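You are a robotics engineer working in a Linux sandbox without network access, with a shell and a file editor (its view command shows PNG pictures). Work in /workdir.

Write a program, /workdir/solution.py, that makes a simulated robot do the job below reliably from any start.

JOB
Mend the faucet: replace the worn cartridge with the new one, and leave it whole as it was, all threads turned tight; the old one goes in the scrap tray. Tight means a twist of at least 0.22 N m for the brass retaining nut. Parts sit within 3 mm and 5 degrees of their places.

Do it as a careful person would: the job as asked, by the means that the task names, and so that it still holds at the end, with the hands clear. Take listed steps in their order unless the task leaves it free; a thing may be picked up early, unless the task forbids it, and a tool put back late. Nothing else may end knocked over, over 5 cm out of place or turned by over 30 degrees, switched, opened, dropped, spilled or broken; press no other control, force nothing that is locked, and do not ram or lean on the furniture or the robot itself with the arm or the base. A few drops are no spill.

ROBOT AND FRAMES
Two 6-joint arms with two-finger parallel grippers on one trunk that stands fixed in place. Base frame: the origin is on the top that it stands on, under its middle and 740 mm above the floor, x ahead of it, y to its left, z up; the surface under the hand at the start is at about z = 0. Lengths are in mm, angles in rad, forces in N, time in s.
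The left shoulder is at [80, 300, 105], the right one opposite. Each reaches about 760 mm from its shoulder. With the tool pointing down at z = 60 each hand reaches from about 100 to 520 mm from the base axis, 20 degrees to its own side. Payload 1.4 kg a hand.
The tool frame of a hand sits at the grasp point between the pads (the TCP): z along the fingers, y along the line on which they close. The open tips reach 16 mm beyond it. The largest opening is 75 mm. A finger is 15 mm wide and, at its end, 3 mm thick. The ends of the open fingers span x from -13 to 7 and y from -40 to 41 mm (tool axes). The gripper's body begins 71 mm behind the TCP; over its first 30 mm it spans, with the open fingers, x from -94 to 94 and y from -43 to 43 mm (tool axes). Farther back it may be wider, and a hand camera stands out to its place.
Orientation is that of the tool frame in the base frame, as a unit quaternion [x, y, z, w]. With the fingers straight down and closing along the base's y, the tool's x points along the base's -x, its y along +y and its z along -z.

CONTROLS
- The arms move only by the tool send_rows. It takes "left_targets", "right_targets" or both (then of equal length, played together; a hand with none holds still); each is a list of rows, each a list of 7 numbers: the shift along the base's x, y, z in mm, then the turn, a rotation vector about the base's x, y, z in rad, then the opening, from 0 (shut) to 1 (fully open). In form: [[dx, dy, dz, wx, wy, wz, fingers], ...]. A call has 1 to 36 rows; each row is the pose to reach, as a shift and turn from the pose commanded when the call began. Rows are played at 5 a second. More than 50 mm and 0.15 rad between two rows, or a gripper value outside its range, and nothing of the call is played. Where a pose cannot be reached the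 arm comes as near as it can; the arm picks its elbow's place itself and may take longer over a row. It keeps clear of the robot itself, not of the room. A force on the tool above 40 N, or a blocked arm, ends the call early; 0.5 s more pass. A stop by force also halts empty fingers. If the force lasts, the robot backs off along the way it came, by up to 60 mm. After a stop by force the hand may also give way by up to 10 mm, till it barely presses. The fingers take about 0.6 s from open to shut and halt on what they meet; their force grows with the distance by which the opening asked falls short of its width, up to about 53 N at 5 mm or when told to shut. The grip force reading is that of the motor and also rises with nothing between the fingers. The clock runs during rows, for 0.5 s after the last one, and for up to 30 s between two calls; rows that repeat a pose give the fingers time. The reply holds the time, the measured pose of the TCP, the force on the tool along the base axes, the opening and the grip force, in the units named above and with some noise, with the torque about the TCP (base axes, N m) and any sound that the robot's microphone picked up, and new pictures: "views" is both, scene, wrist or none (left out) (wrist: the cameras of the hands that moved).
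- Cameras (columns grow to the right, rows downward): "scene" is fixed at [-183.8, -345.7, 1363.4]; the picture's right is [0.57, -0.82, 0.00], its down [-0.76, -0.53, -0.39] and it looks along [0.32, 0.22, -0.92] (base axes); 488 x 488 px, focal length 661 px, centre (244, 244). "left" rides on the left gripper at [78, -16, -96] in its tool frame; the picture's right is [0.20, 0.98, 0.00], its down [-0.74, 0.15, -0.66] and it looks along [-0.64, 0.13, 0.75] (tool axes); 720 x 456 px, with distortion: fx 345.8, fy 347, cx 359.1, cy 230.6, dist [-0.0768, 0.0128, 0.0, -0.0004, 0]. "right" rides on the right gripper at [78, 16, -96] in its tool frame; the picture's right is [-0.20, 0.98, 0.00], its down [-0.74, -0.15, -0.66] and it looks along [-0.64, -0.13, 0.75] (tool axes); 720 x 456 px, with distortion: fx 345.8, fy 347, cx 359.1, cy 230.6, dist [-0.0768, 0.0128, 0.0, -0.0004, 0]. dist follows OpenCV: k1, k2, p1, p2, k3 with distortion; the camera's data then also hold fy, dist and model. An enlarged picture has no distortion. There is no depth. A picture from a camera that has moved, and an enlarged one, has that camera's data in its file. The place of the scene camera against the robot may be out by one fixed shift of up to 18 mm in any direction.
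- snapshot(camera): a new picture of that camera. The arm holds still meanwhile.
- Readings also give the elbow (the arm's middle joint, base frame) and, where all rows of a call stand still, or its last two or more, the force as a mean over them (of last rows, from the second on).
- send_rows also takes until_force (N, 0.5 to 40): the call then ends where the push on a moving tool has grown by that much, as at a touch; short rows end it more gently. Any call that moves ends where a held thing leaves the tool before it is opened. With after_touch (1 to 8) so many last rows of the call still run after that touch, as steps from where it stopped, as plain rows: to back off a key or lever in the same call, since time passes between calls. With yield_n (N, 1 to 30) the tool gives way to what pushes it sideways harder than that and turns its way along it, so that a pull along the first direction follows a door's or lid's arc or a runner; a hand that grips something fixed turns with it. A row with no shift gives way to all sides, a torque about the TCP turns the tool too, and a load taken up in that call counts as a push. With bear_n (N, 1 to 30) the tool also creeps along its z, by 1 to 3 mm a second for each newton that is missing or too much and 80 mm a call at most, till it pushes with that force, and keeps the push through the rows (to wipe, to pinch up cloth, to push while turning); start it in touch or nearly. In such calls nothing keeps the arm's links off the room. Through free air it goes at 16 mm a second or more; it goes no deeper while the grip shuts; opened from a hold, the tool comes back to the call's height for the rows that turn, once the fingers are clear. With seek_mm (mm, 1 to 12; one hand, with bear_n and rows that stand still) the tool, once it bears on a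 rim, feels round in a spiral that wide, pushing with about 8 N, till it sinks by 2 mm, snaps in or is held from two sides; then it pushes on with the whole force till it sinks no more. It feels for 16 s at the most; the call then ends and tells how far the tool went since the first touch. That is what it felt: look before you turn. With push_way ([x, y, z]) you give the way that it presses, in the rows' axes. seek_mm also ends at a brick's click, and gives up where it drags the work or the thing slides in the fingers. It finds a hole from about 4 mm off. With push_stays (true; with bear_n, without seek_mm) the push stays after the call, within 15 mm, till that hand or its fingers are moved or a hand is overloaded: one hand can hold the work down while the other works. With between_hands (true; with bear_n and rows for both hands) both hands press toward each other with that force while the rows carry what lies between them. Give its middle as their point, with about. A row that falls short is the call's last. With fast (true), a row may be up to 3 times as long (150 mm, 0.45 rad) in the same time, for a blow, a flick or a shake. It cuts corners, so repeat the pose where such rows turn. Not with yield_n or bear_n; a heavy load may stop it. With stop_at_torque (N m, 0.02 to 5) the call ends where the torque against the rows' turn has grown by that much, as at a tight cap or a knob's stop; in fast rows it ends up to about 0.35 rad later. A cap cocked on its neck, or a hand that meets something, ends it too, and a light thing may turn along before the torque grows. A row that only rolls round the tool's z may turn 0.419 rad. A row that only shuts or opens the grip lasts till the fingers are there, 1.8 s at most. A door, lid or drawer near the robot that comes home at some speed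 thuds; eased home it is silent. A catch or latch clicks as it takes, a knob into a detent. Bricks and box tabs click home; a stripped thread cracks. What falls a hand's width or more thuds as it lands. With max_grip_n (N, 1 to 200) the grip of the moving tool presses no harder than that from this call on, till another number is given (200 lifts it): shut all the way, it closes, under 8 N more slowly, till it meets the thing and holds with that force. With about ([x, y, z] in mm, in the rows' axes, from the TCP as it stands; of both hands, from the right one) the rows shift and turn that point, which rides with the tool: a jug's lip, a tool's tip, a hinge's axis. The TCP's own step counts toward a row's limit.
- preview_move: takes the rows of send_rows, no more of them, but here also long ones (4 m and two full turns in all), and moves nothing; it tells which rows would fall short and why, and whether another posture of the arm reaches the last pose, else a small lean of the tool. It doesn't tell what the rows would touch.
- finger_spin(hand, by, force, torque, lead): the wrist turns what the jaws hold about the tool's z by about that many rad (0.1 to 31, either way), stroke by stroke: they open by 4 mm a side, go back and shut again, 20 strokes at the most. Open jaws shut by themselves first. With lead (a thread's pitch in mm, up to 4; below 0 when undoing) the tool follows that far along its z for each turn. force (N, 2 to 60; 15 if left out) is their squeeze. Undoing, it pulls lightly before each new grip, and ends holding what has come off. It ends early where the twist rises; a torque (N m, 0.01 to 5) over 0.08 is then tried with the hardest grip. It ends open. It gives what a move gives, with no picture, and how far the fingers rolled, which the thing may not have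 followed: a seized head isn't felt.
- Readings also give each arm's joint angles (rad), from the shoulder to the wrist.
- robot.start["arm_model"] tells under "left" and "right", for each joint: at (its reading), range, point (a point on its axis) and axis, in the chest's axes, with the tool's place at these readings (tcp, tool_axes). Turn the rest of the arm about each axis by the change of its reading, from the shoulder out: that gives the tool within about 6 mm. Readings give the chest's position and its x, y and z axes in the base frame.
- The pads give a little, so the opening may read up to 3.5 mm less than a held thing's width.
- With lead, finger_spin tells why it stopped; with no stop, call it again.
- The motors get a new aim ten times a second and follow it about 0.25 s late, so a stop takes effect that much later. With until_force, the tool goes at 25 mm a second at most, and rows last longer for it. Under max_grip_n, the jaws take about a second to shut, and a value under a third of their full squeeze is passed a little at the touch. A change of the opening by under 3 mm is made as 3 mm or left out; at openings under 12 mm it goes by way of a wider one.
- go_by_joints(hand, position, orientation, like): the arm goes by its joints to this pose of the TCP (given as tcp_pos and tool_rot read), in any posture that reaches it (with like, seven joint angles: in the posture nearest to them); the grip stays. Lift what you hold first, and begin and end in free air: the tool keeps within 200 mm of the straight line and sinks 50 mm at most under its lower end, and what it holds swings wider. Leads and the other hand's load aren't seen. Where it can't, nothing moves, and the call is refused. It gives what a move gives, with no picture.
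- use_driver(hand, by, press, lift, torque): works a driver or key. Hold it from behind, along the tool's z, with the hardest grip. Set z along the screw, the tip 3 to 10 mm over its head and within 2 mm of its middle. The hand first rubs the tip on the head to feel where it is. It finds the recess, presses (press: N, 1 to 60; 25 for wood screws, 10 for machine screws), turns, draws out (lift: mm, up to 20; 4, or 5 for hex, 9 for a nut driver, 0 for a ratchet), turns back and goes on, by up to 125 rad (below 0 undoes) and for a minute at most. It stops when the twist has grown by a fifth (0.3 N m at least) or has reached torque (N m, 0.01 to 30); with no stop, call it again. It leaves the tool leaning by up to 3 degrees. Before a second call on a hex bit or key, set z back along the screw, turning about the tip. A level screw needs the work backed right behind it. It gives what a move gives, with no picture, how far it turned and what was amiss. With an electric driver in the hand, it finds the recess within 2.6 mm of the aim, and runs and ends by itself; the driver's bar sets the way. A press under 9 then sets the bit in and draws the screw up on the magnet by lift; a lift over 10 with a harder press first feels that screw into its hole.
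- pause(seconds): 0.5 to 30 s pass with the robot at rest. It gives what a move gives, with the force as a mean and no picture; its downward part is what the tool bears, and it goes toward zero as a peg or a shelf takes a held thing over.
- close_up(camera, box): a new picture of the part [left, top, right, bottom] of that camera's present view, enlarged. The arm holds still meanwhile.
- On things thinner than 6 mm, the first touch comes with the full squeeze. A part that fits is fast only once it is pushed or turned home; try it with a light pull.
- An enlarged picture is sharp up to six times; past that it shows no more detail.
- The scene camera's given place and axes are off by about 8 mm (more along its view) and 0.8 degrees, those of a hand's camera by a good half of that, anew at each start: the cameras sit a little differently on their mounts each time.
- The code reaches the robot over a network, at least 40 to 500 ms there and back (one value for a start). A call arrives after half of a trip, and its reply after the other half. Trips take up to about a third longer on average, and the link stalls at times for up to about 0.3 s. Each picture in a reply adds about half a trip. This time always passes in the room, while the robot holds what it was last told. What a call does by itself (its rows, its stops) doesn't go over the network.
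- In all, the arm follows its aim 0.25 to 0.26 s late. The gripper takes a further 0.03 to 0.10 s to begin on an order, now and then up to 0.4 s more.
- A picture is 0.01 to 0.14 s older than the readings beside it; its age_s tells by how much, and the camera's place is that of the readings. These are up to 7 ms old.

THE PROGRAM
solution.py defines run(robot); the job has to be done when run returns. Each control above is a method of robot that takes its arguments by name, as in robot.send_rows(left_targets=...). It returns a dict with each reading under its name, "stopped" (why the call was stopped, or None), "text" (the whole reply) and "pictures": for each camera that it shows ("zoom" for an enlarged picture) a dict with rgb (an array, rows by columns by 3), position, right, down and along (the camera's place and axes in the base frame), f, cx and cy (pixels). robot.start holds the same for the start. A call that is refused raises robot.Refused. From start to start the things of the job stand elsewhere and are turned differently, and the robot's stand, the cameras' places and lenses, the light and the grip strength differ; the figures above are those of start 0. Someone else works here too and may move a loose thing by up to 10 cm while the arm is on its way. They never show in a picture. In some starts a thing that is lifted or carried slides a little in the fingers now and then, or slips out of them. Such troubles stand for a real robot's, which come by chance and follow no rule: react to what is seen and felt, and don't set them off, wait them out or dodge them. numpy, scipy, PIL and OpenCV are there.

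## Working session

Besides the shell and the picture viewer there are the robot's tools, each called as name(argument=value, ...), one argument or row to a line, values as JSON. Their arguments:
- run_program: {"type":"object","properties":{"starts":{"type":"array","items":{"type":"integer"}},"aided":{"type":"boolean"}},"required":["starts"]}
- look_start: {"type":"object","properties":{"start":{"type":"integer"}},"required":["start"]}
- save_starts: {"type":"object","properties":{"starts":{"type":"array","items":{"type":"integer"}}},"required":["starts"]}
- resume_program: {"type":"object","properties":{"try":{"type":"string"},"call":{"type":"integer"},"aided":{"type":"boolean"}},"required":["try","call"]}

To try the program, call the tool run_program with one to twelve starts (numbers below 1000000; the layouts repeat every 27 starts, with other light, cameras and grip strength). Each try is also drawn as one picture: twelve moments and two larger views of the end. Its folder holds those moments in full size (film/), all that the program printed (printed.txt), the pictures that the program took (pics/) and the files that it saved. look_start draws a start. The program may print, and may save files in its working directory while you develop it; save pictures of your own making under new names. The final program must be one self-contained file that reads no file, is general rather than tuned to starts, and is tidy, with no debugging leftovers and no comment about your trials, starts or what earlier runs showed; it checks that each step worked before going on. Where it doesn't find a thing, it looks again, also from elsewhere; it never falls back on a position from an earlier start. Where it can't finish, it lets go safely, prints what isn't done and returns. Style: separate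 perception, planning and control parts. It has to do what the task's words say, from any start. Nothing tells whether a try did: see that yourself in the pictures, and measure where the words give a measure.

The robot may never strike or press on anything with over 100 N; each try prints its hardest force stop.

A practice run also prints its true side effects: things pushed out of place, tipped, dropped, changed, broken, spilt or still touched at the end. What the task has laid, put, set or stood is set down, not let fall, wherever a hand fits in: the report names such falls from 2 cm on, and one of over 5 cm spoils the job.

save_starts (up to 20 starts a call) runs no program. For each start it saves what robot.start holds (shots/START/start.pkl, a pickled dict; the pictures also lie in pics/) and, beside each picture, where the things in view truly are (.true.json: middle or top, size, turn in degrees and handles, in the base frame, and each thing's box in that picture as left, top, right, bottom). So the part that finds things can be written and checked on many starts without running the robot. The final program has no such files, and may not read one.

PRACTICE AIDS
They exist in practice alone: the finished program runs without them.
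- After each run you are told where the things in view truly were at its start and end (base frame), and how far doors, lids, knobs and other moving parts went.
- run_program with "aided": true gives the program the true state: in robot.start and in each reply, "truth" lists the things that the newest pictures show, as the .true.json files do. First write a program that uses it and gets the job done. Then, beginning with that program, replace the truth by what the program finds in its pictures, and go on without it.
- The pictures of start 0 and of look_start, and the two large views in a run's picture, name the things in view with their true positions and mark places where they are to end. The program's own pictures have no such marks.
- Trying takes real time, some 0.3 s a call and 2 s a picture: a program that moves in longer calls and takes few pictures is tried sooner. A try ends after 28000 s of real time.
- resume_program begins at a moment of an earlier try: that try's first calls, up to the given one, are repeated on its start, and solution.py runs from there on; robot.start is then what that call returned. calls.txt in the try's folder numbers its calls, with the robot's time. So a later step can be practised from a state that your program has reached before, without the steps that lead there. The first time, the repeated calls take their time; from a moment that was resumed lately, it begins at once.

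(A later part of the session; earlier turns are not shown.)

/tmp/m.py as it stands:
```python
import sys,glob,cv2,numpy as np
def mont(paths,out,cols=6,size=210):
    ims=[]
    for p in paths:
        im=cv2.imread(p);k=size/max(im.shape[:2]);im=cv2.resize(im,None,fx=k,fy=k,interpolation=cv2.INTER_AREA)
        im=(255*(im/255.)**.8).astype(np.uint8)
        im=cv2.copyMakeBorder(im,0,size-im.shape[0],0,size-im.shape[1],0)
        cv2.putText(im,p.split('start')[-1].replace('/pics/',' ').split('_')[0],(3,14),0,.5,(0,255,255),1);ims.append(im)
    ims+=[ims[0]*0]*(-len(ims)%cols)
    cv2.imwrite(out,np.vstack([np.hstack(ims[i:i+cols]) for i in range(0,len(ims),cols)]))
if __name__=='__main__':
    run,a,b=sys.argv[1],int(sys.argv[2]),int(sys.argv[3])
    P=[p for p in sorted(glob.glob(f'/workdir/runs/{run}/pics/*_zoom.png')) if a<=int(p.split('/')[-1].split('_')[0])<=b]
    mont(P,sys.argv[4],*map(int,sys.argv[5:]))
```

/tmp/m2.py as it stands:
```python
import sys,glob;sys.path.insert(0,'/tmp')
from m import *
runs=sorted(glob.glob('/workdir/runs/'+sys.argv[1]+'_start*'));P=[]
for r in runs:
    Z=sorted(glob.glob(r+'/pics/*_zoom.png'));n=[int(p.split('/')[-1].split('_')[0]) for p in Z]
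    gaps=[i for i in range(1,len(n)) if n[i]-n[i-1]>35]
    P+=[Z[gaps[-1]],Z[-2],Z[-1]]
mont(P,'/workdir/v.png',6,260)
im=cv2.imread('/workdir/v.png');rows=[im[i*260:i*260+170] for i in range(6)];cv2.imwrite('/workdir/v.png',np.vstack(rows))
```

View /workdir/v.png

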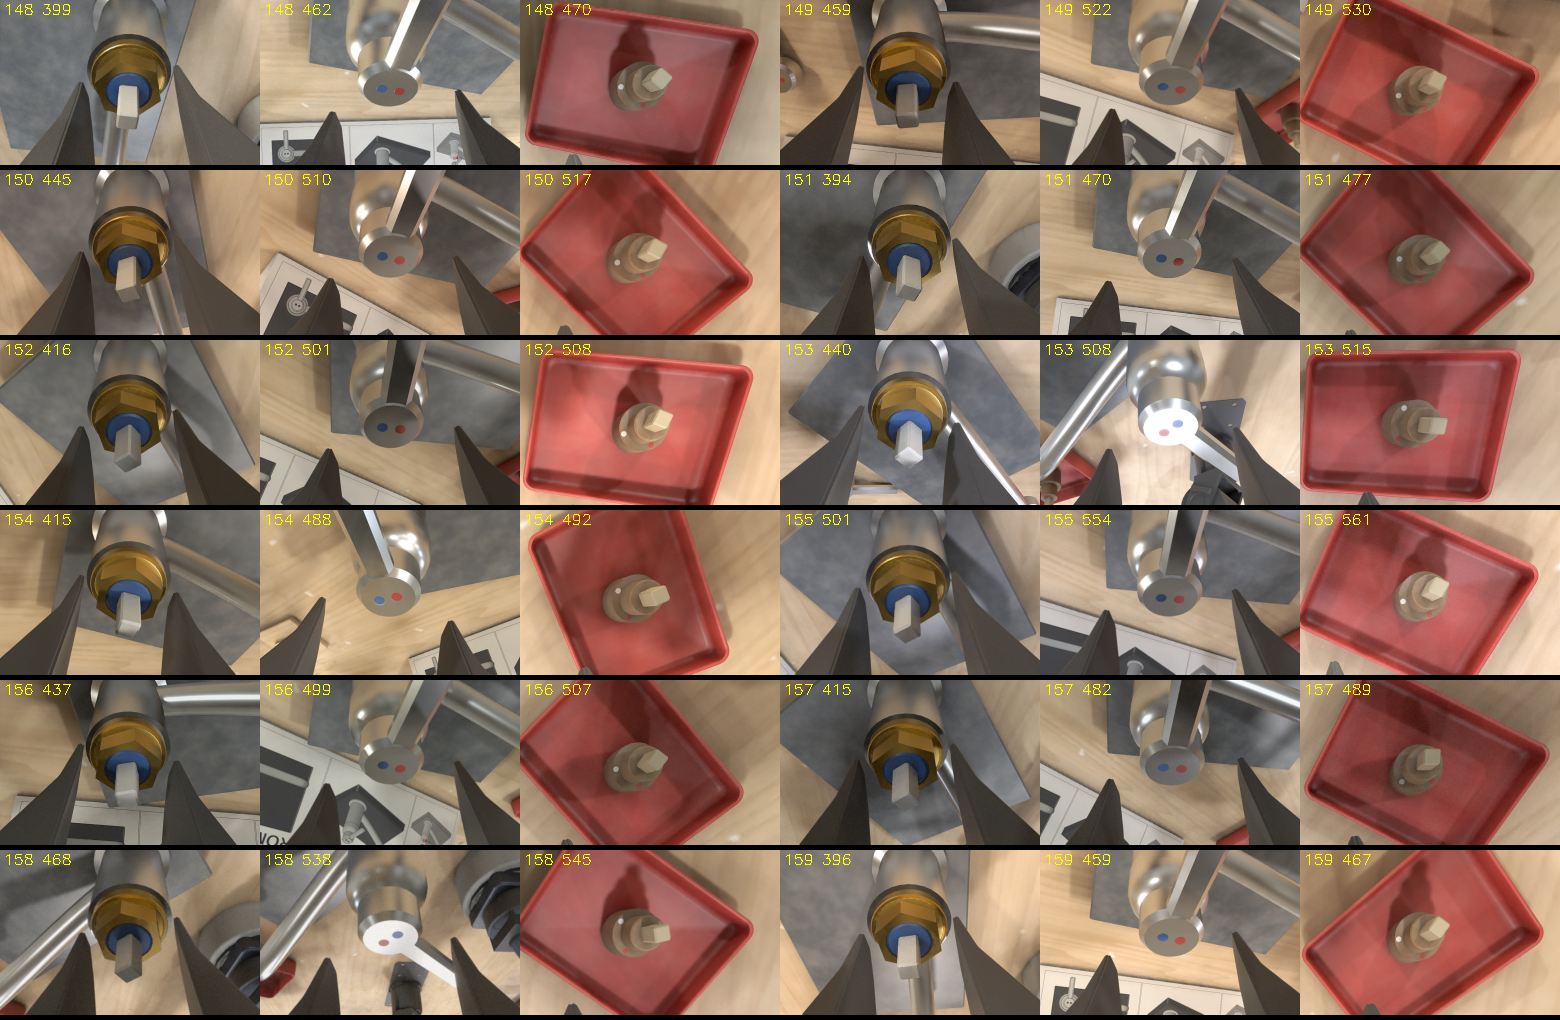

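run_program(
  starts=[160,161,162,163,164,165,166,167,168,169,170,171],
)

```text
start 160: the program ran to its end; ended at 686 s after 443 calls; force stops 0; side effects: none; picture: runs/050_start160/film.png
truly, at the start (base frame, mm): old kitchen faucet middle [212.0, -27.0, 64.0], turned -96.0 degrees; new cartridge middle [285.0, -442.0, 38.0], turned 9.0 degrees; chrome dome middle [164.0, -95.0, 129.0], turned -96.0 degrees; faucet lever middle [131.0, -91.0, 155.0], turned -96.0 degrees; faucet scrap top [386.0, 213.0, 4.0], turned -118.0 degrees; scrap tray middle [386.0, 213.0, 15.0], turned -118.0 degrees; spare part board middle [292.0, -370.0, 8.0], turned -106.0 degrees; leaflet middle [545.0, -163.0, 133.0], turned -91.0 degrees
truly, at the end (base frame, mm): old kitchen faucet middle [211.0, -27.0, 64.0], turned -96.0 degrees; faucet lever middle [131.0, -91.0, 155.0], turned -96.0 degrees; worn cartridge middle [379.0, 203.0, 42.0], turned -29.0 degrees; faucet scrap top [387.0, 213.0, 4.0], turned -118.0 degrees; spare part board middle [292.0, -370.0, 8.0], turned -106.0 degrees; scrap tray middle [387.0, 213.0, 15.0], turned -118.0 degrees; leaflet middle [545.0, -163.0, 133.0], turned -91.0 degrees
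Done: stand the new cartridge up.
Done: take the lever off.
Done: take the dome off.
Done: unscrew the nut.
Done: take the worn cartridge out.
Done: put the new cartridge in.
Done: screw the nut on tight.
Done: put the dome on.
Done: put the lever on.
Done: see the worn cartridge in the tray.

start 161: the program ran to its end; ended at 774 s after 436 calls; force stops 0; side effects: none; picture: runs/050_start161/film.png
truly, at the start (base frame, mm): old kitchen faucet middle [336.0, -65.0, 64.0], turned -83.0 degrees; new cartridge middle [378.0, -305.0, 50.0], turned 112.0 degrees; chrome dome middle [304.0, -141.0, 129.0], turned -83.0 degrees; faucet lever middle [271.0, -145.0, 155.0], turned -83.0 degrees; faucet scrap top [257.0, 296.0, 4.0], turned -110.0 degrees; spare part board middle [389.0, -272.0, 8.0], turned -115.0 degrees; scrap tray middle [257.0, 296.0, 15.0], turned -110.0 degrees; leaflet middle [560.0, 50.0, 133.0], turned -90.0 degrees; work light cord middle [819.0, -336.0, 52.0]
truly, at the end (base frame, mm): old kitchen faucet middle [336.0, -65.0, 64.0], turned -83.0 degrees; chrome dome middle [304.0, -141.0, 129.0], turned -84.0 degrees; faucet lever middle [271.0, -145.0, 155.0], turned -83.0 degrees; worn cartridge middle [255.0, 292.0, 42.0], turned -65.0 degrees; faucet scrap top [257.0, 296.0, 4.0], turned -110.0 degrees; scrap tray middle [257.0, 296.0, 15.0], turned -110.0 degrees; spare part board middle [389.0, -272.0, 8.0], turned -115.0 degrees
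Done: stand the new cartridge up.
Done: take the lever off.
Done: take the dome off.
Done: unscrew the nut.
Done: take the worn cartridge out.
Done: put the new cartridge in.
Done: screw the nut on tight.
Done: put the dome on.
Done: put the lever on.
Done: see the worn cartridge in the tray.

start 162: the program ran to its end; ended at 875 s after 440 calls; force stops 0; side effects: none; picture: runs/050_start162/film.png
truly, at the start (base frame, mm): old kitchen faucet middle [222.0, -81.0, 64.0], turned -83.0 degrees; new cartridge middle [321.0, -406.0, 38.0], turned -43.0 degrees; chrome dome middle [191.0, -158.0, 129.0], turned -83.0 degrees; faucet lever middle [158.0, -162.0, 155.0], turned -83.0 degrees; faucet scrap top [295.0, 271.0, 4.0], turned -125.0 degrees; scrap tray middle [295.0, 271.0, 15.0], turned -125.0 degrees; spare part board middle [281.0, -294.0, 8.0], turned -99.0 degrees; leaflet middle [551.0, 87.0, 133.0], turned -89.0 degrees; work light cord middle [819.0, -386.0, 52.0]
truly, at the end (base frame, mm): old kitchen faucet middle [222.0, -81.0, 64.0], turned -83.0 degrees; chrome dome middle [191.0, -158.0, 129.0], turned -83.0 degrees; faucet lever middle [158.0, -162.0, 155.0], turned -83.0 degrees; worn cartridge middle [299.0, 263.0, 42.0], turned 11.0 degrees; faucet scrap top [295.0, 271.0, 4.0], turned -125.0 degrees; spare part board middle [281.0, -294.0, 8.0], turned -99.0 degrees; scrap tray middle [295.0, 271.0, 15.0], turned -125.0 degrees; leaflet middle [551.0, 87.0, 133.0], turned -89.0 degrees
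Done: stand the new cartridge up.
Done: take the lever off.
Done: take the dome off.
Done: unscrew the nut.
Done: take the worn cartridge out.
Done: put the new cartridge in.
Done: screw the nut on tight.
Done: put the dome on.
Done: put the lever on.
Done: see the worn cartridge in the tray.

start 163: the program ran to its end; ended at 668 s after 426 calls; force stops 0; side effects: none; picture: runs/050_start163/film.png
truly, at the start (base frame, mm): old kitchen faucet middle [229.0, 94.0, 64.0], turned -138.0 degrees; new cartridge middle [336.0, -241.0, 38.0], turned 95.0 degrees; chrome dome middle [148.0, 76.0, 129.0], turned -138.0 degrees; faucet lever middle [126.0, 101.0, 155.0], turned -138.0 degrees; faucet scrap top [344.0, 377.0, 4.0], turned -103.0 degrees; scrap tray middle [344.0, 377.0, 15.0], turned -103.0 degrees; spare part board middle [268.0, -138.0, 8.0], turned -87.0 degrees; leaflet middle [554.0, 85.0, 133.0], turned -91.0 degrees; work light cord middle [819.0, -236.0, 52.0]
truly, at the end (base frame, mm): old kitchen faucet middle [229.0, 94.0, 64.0], turned -138.0 degrees; chrome dome middle [148.0, 76.0, 129.0], turned -139.0 degrees; faucet lever middle [126.0, 101.0, 155.0], turned -138.0 degrees; worn cartridge middle [336.0, 373.0, 42.0], turned -57.0 degrees; faucet scrap top [344.0, 377.0, 4.0], turned -103.0 degrees; scrap tray middle [344.0, 377.0, 15.0], turned -103.0 degrees; spare part board middle [268.0, -138.0, 8.0], turned -87.0 degrees
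Done: stand the new cartridge up.
Done: take the lever off.
Done: take the dome off.
Done: unscrew the nut.
Done: take the worn cartridge out.
Done: put the new cartridge in.
Done: screw the nut on tight.
Done: put the dome on.
Done: put the lever on.
Done: see the worn cartridge in the tray.

start 164: the program ran to its end; ended at 794 s after 496 calls; force stops 0; side effects: none; picture: runs/050_start164/film.png
truly, at the start (base frame, mm): old kitchen faucet middle [212.0, 82.0, 64.0], turned -63.0 degrees; new cartridge middle [361.0, -193.0, 38.0], turned -11.0 degrees; chrome dome middle [209.0, -1.0, 129.0], turned -63.0 degrees; faucet lever middle [179.0, -16.0, 155.0], turned -63.0 degrees; scrap tray middle [267.0, 437.0, 15.0], turned -55.0 degrees; leaflet middle [550.0, 123.0, 133.0], turned -91.0 degrees; spare part board middle [265.0, -149.0, 8.0], turned -76.0 degrees; work light cord middle [819.0, -286.0, 52.0]
truly, at the end (base frame, mm): old kitchen faucet middle [212.0, 82.0, 64.0], turned -63.0 degrees; chrome dome middle [209.0, -1.0, 129.0], turned -63.0 degrees; faucet lever middle [179.0, -16.0, 155.0], turned -63.0 degrees; worn cartridge middle [267.0, 429.0, 42.0], turned 34.0 degrees; faucet scrap top [267.0, 437.0, 4.0], turned -55.0 degrees; scrap tray middle [267.0, 437.0, 15.0], turned -55.0 degrees; spare part board middle [265.0, -149.0, 8.0], turned -76.0 degrees; leaflet middle [550.0, 123.0, 133.0], turned -91.0 degrees
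Done: stand the new cartridge up.
Done: take the lever off.
Done: take the dome off.
Done: unscrew the nut.
Done: take the worn cartridge out.
Done: put the new cartridge in.
Done: screw the nut on tight.
Done: put the dome on.
Done: put the lever on.
Done: see the worn cartridge in the tray.

start 165: the program ran to its end; ended at 884 s after 487 calls; force stops 0; side effects: none; picture: runs/050_start165/film.png
truly, at the start (base frame, mm): old kitchen faucet middle [302.0, -64.0, 64.0], turned -113.0 degrees; new cartridge middle [387.0, -229.0, 17.0], turned -4.0 degrees; chrome dome middle [237.0, -115.0, 129.0], turned -113.0 degrees; faucet lever middle [206.0, -102.0, 155.0], turned -113.0 degrees; faucet scrap top [339.0, 250.0, 4.0], turned -81.0 degrees; scrap tray middle [339.0, 250.0, 15.0], turned -81.0 degrees; spare part board middle [326.0, -325.0, 8.0], turned -110.0 degrees; leaflet middle [551.0, -83.0, 133.0], turned -90.0 degrees; work light cord middle [819.0, -436.0, 52.0]
truly, at the end (base frame, mm): old kitchen faucet middle [302.0, -64.0, 64.0], turned -113.0 degrees; chrome dome middle [236.0, -115.0, 129.0], turned -116.0 degrees; faucet lever middle [206.0, -102.0, 155.0], turned -114.0 degrees; worn cartridge middle [341.0, 245.0, 42.0], turned -60.0 degrees; faucet scrap top [339.0, 250.0, 4.0], turned -81.0 degrees; spare part board middle [326.0, -325.0, 8.0], turned -110.0 degrees; scrap tray middle [339.0, 250.0, 15.0], turned -81.0 degrees; leaflet middle [551.0, -83.0, 133.0], turned -90.0 degrees
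Done: stand the new cartridge up.
Done: take the lever off.
Done: take the dome off.
Done: unscrew the nut.
Done: take the worn cartridge out.
Done: put the new cartridge in.
Done: screw the nut on tight.
Done: put the dome on.
Done: put the lever on.
Done: see the worn cartridge in the tray.

start 166: the program ran to its end; ended at 800 s after 466 calls; force stops 0; side effects: none; picture: runs/050_start166/film.png
truly, at the start (base frame, mm): old kitchen faucet middle [219.0, -30.0, 64.0], turned -73.0 degrees; new cartridge middle [367.0, -324.0, 18.0], turned 73.0 degrees; chrome dome middle [202.0, -111.0, 129.0], turned -73.0 degrees; faucet lever middle [170.0, -121.0, 155.0], turned -73.0 degrees; faucet scrap top [288.0, 294.0, 4.0], turned -98.0 degrees; scrap tray middle [288.0, 294.0, 15.0], turned -98.0 degrees; spare part board middle [267.0, -270.0, 8.0], turned -101.0 degrees; leaflet middle [550.0, -20.0, 133.0], turned -91.0 degrees; work light cord middle [819.0, -436.0, 52.0]
truly, at the end (base frame, mm): old kitchen faucet middle [219.0, -30.0, 64.0], turned -73.0 degrees; chrome dome middle [202.0, -111.0, 129.0], turned -74.0 degrees; faucet lever middle [170.0, -121.0, 155.0], turned -73.0 degrees; worn cartridge middle [279.0, 287.0, 42.0], turned -26.0 degrees; faucet scrap top [288.0, 294.0, 4.0], turned -98.0 degrees; scrap tray middle [288.0, 294.0, 15.0], turned -98.0 degrees; spare part board middle [267.0, -270.0, 8.0], turned -101.0 degrees
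Done: stand the new cartridge up.
Done: take the lever off.
Done: take the dome off.
Done: unscrew the nut.
Done: take the worn cartridge out.
Done: put the new cartridge in.
Done: screw the nut on tight.
Done: put the dome on.
Done: put the lever on.
Done: see the worn cartridge in the tray.

start 167: the program ran to its end; ended at 859 s after 473 calls; force stops 0; side effects: none; picture: runs/050_start167/film.png
truly, at the start (base frame, mm): old kitchen faucet middle [240.0, 74.0, 64.0], turned -62.0 degrees; new cartridge middle [310.0, -237.0, 38.0], turned -76.0 degrees; chrome dome middle [238.0, -9.0, 129.0], turned -62.0 degrees; faucet lever middle [209.0, -24.0, 155.0], turned -62.0 degrees; faucet scrap top [346.0, 484.0, 4.0], turned -120.0 degrees; spare part board middle [373.0, -158.0, 8.0], turned -88.0 degrees; scrap tray middle [346.0, 484.0, 15.0], turned -120.0 degrees; leaflet middle [547.0, 118.0, 133.0], turned -87.0 degrees; work light cord middle [819.0, -236.0, 52.0]
truly, at the end (base frame, mm): old kitchen faucet middle [240.0, 74.0, 64.0], turned -62.0 degrees; chrome dome middle [238.0, -9.0, 129.0], turned -63.0 degrees; faucet lever middle [208.0, -24.0, 155.0], turned -62.0 degrees; worn cartridge middle [350.0, 476.0, 42.0], turned 30.0 degrees; scrap tray middle [346.0, 484.0, 15.0], turned -120.0 degrees; spare part board middle [373.0, -158.0, 8.0], turned -88.0 degrees; leaflet middle [547.0, 118.0, 133.0], turned -87.0 degrees
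Done: stand the new cartridge up.
Done: take the lever off.
Done: take the dome off.
Done: unscrew the nut.
Done: take the worn cartridge out.
Done: put the new cartridge in.
Trouble: the nut is not where it was.
Done: screw the nut on tight.
Done: put the dome on.
Done: put the lever on.
Done: see the worn cartridge in the tray.

start 168: the program ran to its end; ended at 1013 s after 551 calls; force stops 0; side effects: none; picture: runs/050_start168/film.png
truly, at the start (base frame, mm): old kitchen faucet middle [223.0, -13.0, 64.0], turned -115.0 degrees; new cartridge middle [266.0, -473.0, 17.0], turned 12.0 degrees; chrome dome middle [156.0, -62.0, 129.0], turned -115.0 degrees; faucet lever middle [126.0, -47.0, 155.0], turned -115.0 degrees; faucet scrap top [251.0, 237.0, 4.0], turned -64.0 degrees; leaflet middle [497.0, -223.0, 133.0], turned -92.0 degrees; scrap tray middle [251.0, 237.0, 15.0], turned -64.0 degrees; spare part board middle [263.0, -369.0, 8.0], turned -78.0 degrees; work light cord middle [769.0, -486.0, 52.0]
truly, at the end (base frame, mm): old kitchen faucet middle [223.0, -13.0, 64.0], turned -115.0 degrees; chrome dome middle [156.0, -62.0, 129.0], turned -116.0 degrees; faucet lever middle [126.0, -47.0, 155.0], turned -115.0 degrees; worn cartridge middle [243.0, 231.0, 42.0], turned -36.0 degrees; faucet scrap top [251.0, 237.0, 4.0], turned -64.0 degrees; spare part board middle [253.0, -369.0, 8.0], turned -78.0 degrees; scrap tray middle [251.0, 237.0, 15.0], turned -64.0 degrees; leaflet middle [500.0, -225.0, 133.0], turned -92.0 degrees
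Done: stand the new cartridge up.
Done: take the lever off.
Done: take the dome off.
Done: unscrew the nut.
Done: take the worn cartridge out.
Done: put the new cartridge in.
Done: screw the nut on tight.
Done: put the dome on.
Done: put the lever on.
Done: see the worn cartridge in the tray.

start 169: the program ran to its end; ended at 760 s after 486 calls; force stops 0; side effects: none; picture: runs/050_start169/film.png
truly, at the start (base frame, mm): old kitchen faucet middle [251.0, -109.0, 64.0], turned -87.0 degrees; new cartridge middle [363.0, -450.0, 17.0], turned 20.0 degrees; chrome dome middle [214.0, -183.0, 129.0], turned -87.0 degrees; faucet lever middle [181.0, -184.0, 155.0], turned -87.0 degrees; faucet scrap top [287.0, 254.0, 4.0], turned -77.0 degrees; scrap tray middle [287.0, 254.0, 15.0], turned -77.0 degrees; spare part board middle [280.0, -361.0, 8.0], turned -63.0 degrees; leaflet middle [545.0, 7.0, 133.0], turned -94.0 degrees; work light cord middle [819.0, -386.0, 52.0]
truly, at the end (base frame, mm): old kitchen faucet middle [251.0, -109.0, 64.0], turned -87.0 degrees; chrome dome middle [214.0, -183.0, 129.0], turned -87.0 degrees; faucet lever middle [181.0, -184.0, 155.0], turned -88.0 degrees; worn cartridge middle [282.0, 247.0, 42.0], turned -60.0 degrees; faucet scrap top [287.0, 254.0, 4.0], turned -77.0 degrees; spare part board middle [275.0, -353.0, 8.0], turned -64.0 degrees; scrap tray middle [287.0, 254.0, 15.0], turned -77.0 degrees
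Done: stand the new cartridge up.
Done: take the lever off.
Done: take the dome off.
Done: unscrew the nut.
Done: take the worn cartridge out.
Done: put the new cartridge in.
Done: screw the nut on tight.
Done: put the dome on.
Done: put the lever on.
Done: see the worn cartridge in the tray.

start 170: the program ran to its end; ended at 695 s after 414 calls; force stops 0; side effects: none; picture: runs/050_start170/film.png
truly, at the start (base frame, mm): old kitchen faucet middle [280.0, 68.0, 64.0], turned -128.0 degrees; new cartridge middle [273.0, -197.0, 38.0], turned -149.0 degrees; chrome dome middle [204.0, 36.0, 129.0], turned -128.0 degrees; faucet lever middle [178.0, 57.0, 155.0], turned -128.0 degrees; faucet scrap top [316.0, 354.0, 4.0], turned -104.0 degrees; spare part board middle [349.0, -323.0, 8.0], turned -80.0 degrees; scrap tray middle [316.0, 354.0, 15.0], turned -104.0 degrees; leaflet middle [554.0, -19.0, 133.0], turned -89.0 degrees; work light cord middle [819.0, -386.0, 52.0]
truly, at the end (base frame, mm): old kitchen faucet middle [280.0, 68.0, 64.0], turned -128.0 degrees; chrome dome middle [204.0, 36.0, 129.0], turned -125.0 degrees; faucet lever middle [178.0, 57.0, 155.0], turned -129.0 degrees; worn cartridge middle [307.0, 348.0, 42.0], turned -40.0 degrees; faucet scrap top [316.0, 354.0, 4.0], turned -104.0 degrees; scrap tray middle [316.0, 354.0, 15.0], turned -104.0 degrees; spare part board middle [349.0, -323.0, 8.0], turned -80.0 degrees
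Done: stand the new cartridge up.
Done: take the lever off.
Done: take the dome off.
Done: unscrew the nut.
Done: take the worn cartridge out.
Done: put the new cartridge in.
Done: screw the nut on tight.
Done: put the dome on.
Done: put the lever on.
Done: see the worn cartridge in the tray.

start 171: the program ran to its end; ended at 984 s after 621 calls; force stops 0; side effects: none; picture: runs/050_start171/film.png
truly, at the start (base frame, mm): old kitchen faucet middle [261.0, -147.0, 64.0], turned -108.0 degrees; new cartridge middle [440.0, -350.0, 17.0], turned 98.0 degrees; chrome dome middle [201.0, -204.0, 129.0], turned -108.0 degrees; faucet lever middle [169.0, -194.0, 155.0], turned -108.0 degrees; faucet scrap top [262.0, 251.0, 4.0], turned -73.0 degrees; spare part board middle [339.0, -394.0, 8.0], turned -80.0 degrees; scrap tray middle [262.0, 251.0, 15.0], turned -73.0 degrees; leaflet middle [544.0, -9.0, 133.0], turned -87.0 degrees; work light cord middle [819.0, -436.0, 52.0]
truly, at the end (base frame, mm): old kitchen faucet middle [261.0, -147.0, 64.0], turned -108.0 degrees; chrome dome middle [201.0, -204.0, 129.0], turned -108.0 degrees; faucet lever middle [169.0, -194.0, 155.0], turned -108.0 degrees; worn cartridge middle [268.0, 241.0, 42.0], turned 0.0 degrees; faucet scrap top [262.0, 251.0, 4.0], turned -73.0 degrees; spare part board middle [339.0, -394.0, 8.0], turned -80.0 degrees; scrap tray middle [262.0, 251.0, 15.0], turned -73.0 degrees
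Done: stand the new cartridge up.
Done: take the lever off.
Done: take the dome off.
Trouble: a part slipped from the fingers.
Trouble: the fingers missed the nut.
Trouble: the fingers missed the nut.
Done: unscrew the nut.
Done: take the worn cartridge out.
Done: put the new cartridge in.
Done: screw the nut on tight.
Done: put the dome on.
Done: put the lever on.
Done: see the worn cartridge in the tray.
```

```bash
cd /workdir; cmp solution.py bak/solution_049.py && cmp solution.py runs/050_start171/solution.py && echo same; python3 /tmp/m2.py 050
```

```text
same
```

View /workdir/v.png

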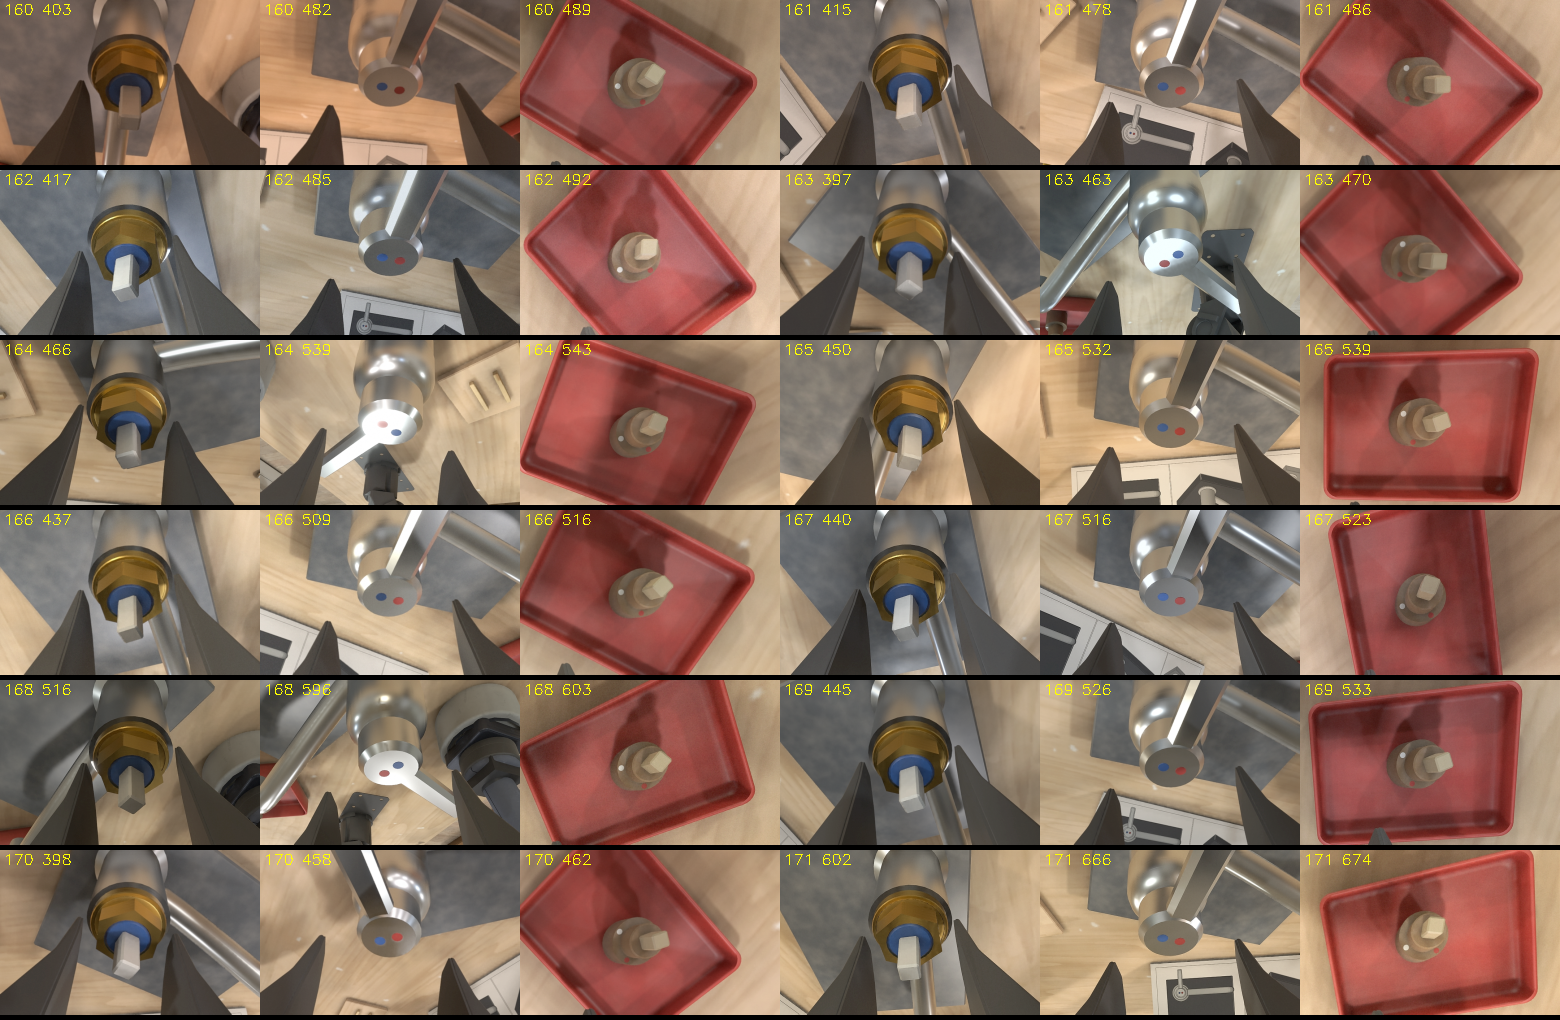

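run_program(
  starts=[172,173,174],
)

```text
start 172: the program ran to its end; ended at 855 s after 474 calls; force stops 0; side effects: none; picture: runs/051_start172/film.png
truly, at the start (base frame, mm): old kitchen faucet middle [279.0, -68.0, 64.0], turned -46.0 degrees; new cartridge middle [365.0, -317.0, 17.0], turned -78.0 degrees; chrome dome middle [300.0, -148.0, 129.0], turned -46.0 degrees; faucet lever middle [276.0, -171.0, 155.0], turned -46.0 degrees; scrap tray middle [340.0, 228.0, 15.0], turned -105.0 degrees; spare part board middle [260.0, -312.0, 8.0], turned -88.0 degrees; leaflet middle [547.0, 48.0, 133.0], turned -92.0 degrees; work light cord middle [819.0, -386.0, 52.0]
truly, at the end (base frame, mm): old kitchen faucet middle [279.0, -68.0, 64.0], turned -46.0 degrees; chrome dome middle [300.0, -148.0, 129.0], turned -46.0 degrees; faucet lever middle [276.0, -171.0, 155.0], turned -46.0 degrees; worn cartridge middle [340.0, 222.0, 42.0], turned 2.0 degrees; spare part board middle [260.0, -312.0, 8.0], turned -88.0 degrees; scrap tray middle [340.0, 228.0, 15.0], turned -105.0 degrees
Done: stand the new cartridge up.
Done: take the lever off.
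Done: take the dome off.
Done: unscrew the nut.
Done: take the worn cartridge out.
Done: put the new cartridge in.
Done: screw the nut on tight.
Done: put the dome on.
Done: put the lever on.
Done: see the worn cartridge in the tray.

start 173: the program ran to its end; ended at 721 s after 469 calls; force stops 0; side effects: none; picture: runs/051_start173/film.png
truly, at the start (base frame, mm): old kitchen faucet middle [265.0, 19.0, 64.0], turned -71.0 degrees; new cartridge middle [421.0, -185.0, 18.0], turned -56.0 degrees; chrome dome middle [251.0, -63.0, 129.0], turned -71.0 degrees; faucet lever middle [220.0, -74.0, 155.0], turned -71.0 degrees; faucet scrap top [333.0, 438.0, 4.0], turned -58.0 degrees; spare part board middle [327.0, -225.0, 8.0], turned -84.0 degrees; scrap tray middle [333.0, 438.0, 15.0], turned -58.0 degrees; leaflet middle [554.0, 164.0, 133.0], turned -89.0 degrees; work light cord middle [819.0, -286.0, 52.0]
truly, at the end (base frame, mm): old kitchen faucet middle [265.0, 19.0, 64.0], turned -71.0 degrees; chrome dome middle [251.0, -63.0, 129.0], turned -71.0 degrees; faucet lever middle [220.0, -74.0, 155.0], turned -71.0 degrees; worn cartridge middle [331.0, 429.0, 42.0], turned 14.0 degrees; faucet scrap top [333.0, 438.0, 4.0], turned -58.0 degrees; scrap tray middle [333.0, 438.0, 15.0], turned -58.0 degrees; spare part board middle [327.0, -225.0, 8.0], turned -84.0 degrees; leaflet middle [554.0, 164.0, 133.0], turned -89.0 degrees
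Done: stand the new cartridge up.
Done: take the lever off.
Done: take the dome off.
Done: unscrew the nut.
Done: take the worn cartridge out.
Done: put the new cartridge in.
Done: screw the nut on tight.
Done: put the dome on.
Done: put the lever on.
Done: see the worn cartridge in the tray.

start 174: the program ran to its end; ended at 755 s after 461 calls; force stops 0; side effects: none; picture: runs/051_start174/film.png
truly, at the start (base frame, mm): old kitchen faucet middle [245.0, 38.0, 64.0], turned -72.0 degrees; new cartridge middle [385.0, -207.0, 38.0], turned 110.0 degrees; chrome dome middle [229.0, -44.0, 129.0], turned -72.0 degrees; faucet lever middle [198.0, -54.0, 155.0], turned -72.0 degrees; faucet scrap top [277.0, 324.0, 4.0], turned -81.0 degrees; scrap tray middle [277.0, 324.0, 15.0], turned -81.0 degrees; spare part board middle [282.0, -188.0, 8.0], turned -112.0 degrees; leaflet middle [552.0, 70.0, 133.0], turned -89.0 degrees; work light cord middle [819.0, -336.0, 52.0]
truly, at the end (base frame, mm): old kitchen faucet middle [245.0, 38.0, 64.0], turned -72.0 degrees; chrome dome middle [229.0, -44.0, 129.0], turned -75.0 degrees; faucet lever middle [198.0, -54.0, 155.0], turned -72.0 degrees; worn cartridge middle [276.0, 315.0, 42.0], turned -6.0 degrees; faucet scrap top [277.0, 324.0, 4.0], turned -81.0 degrees; scrap tray middle [277.0, 324.0, 15.0], turned -81.0 degrees; spare part board middle [282.0, -188.0, 8.0], turned -112.0 degrees
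Done: stand the new cartridge up.
Done: take the lever off.
Done: take the dome off.
Done: unscrew the nut.
Done: take the worn cartridge out.
Done: put the new cartridge in.
Done: screw the nut on tight.
Done: put the dome on.
Trouble: a part slipped from the fingers.
Done: put the lever on.
Done: see the worn cartridge in the tray.
```

```bash
cd /workdir; python3 /tmp/m2.py 051; cmp solution.py runs/051_start174/solution.py && cmp solution.py bak/solution_049.py && echo same; grep -nE "open\(|pickle|truth|TODO|debug|import " solution.py; grep -H Trouble runs/049_*/printed.txt runs/050_*/printed.txt runs/051_*/printed.txt
```

```text
same
6:import itertools
7:from contextlib import suppress
9:import cv2
10:import numpy as np
11:from scipy.spatial import ConvexHull
12:from scipy.spatial.transform import Rotation
runs/049_start155/printed.txt:Trouble: a part slipped from the fingers.
runs/049_start156/printed.txt:Trouble: a part slipped from the fingers.
runs/049_start158/printed.txt:Trouble: the nut is not where it was.
runs/050_start167/printed.txt:Trouble: the nut is not where it was.
runs/050_start171/printed.txt:Trouble: a part slipped from the fingers.
runs/050_start171/printed.txt:Trouble: the fingers missed the nut.
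runs/050_start171/printed.txt:Trouble: the fingers missed the nut.
runs/051_start174/printed.txt:Trouble: a part slipped from the fingers.
```

View /workdir/v.png

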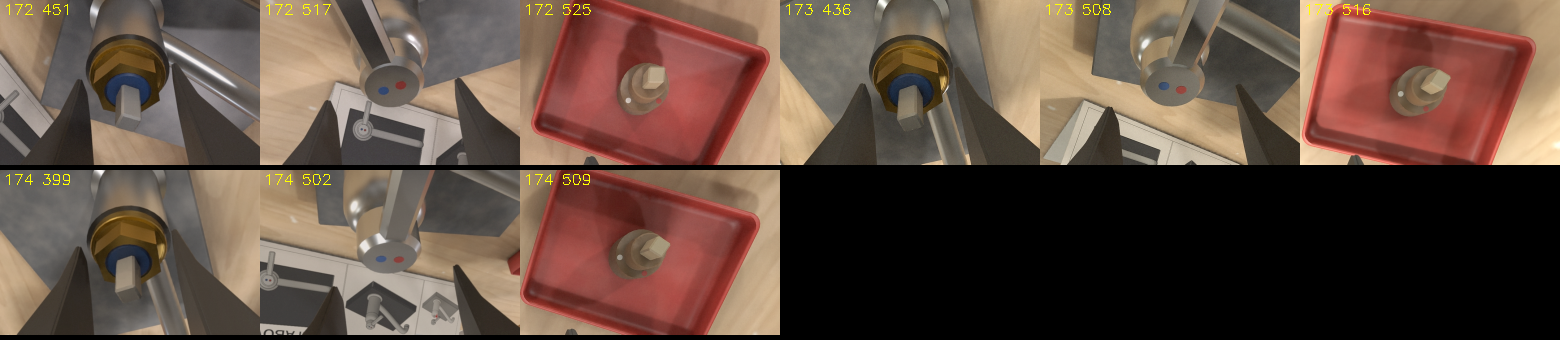

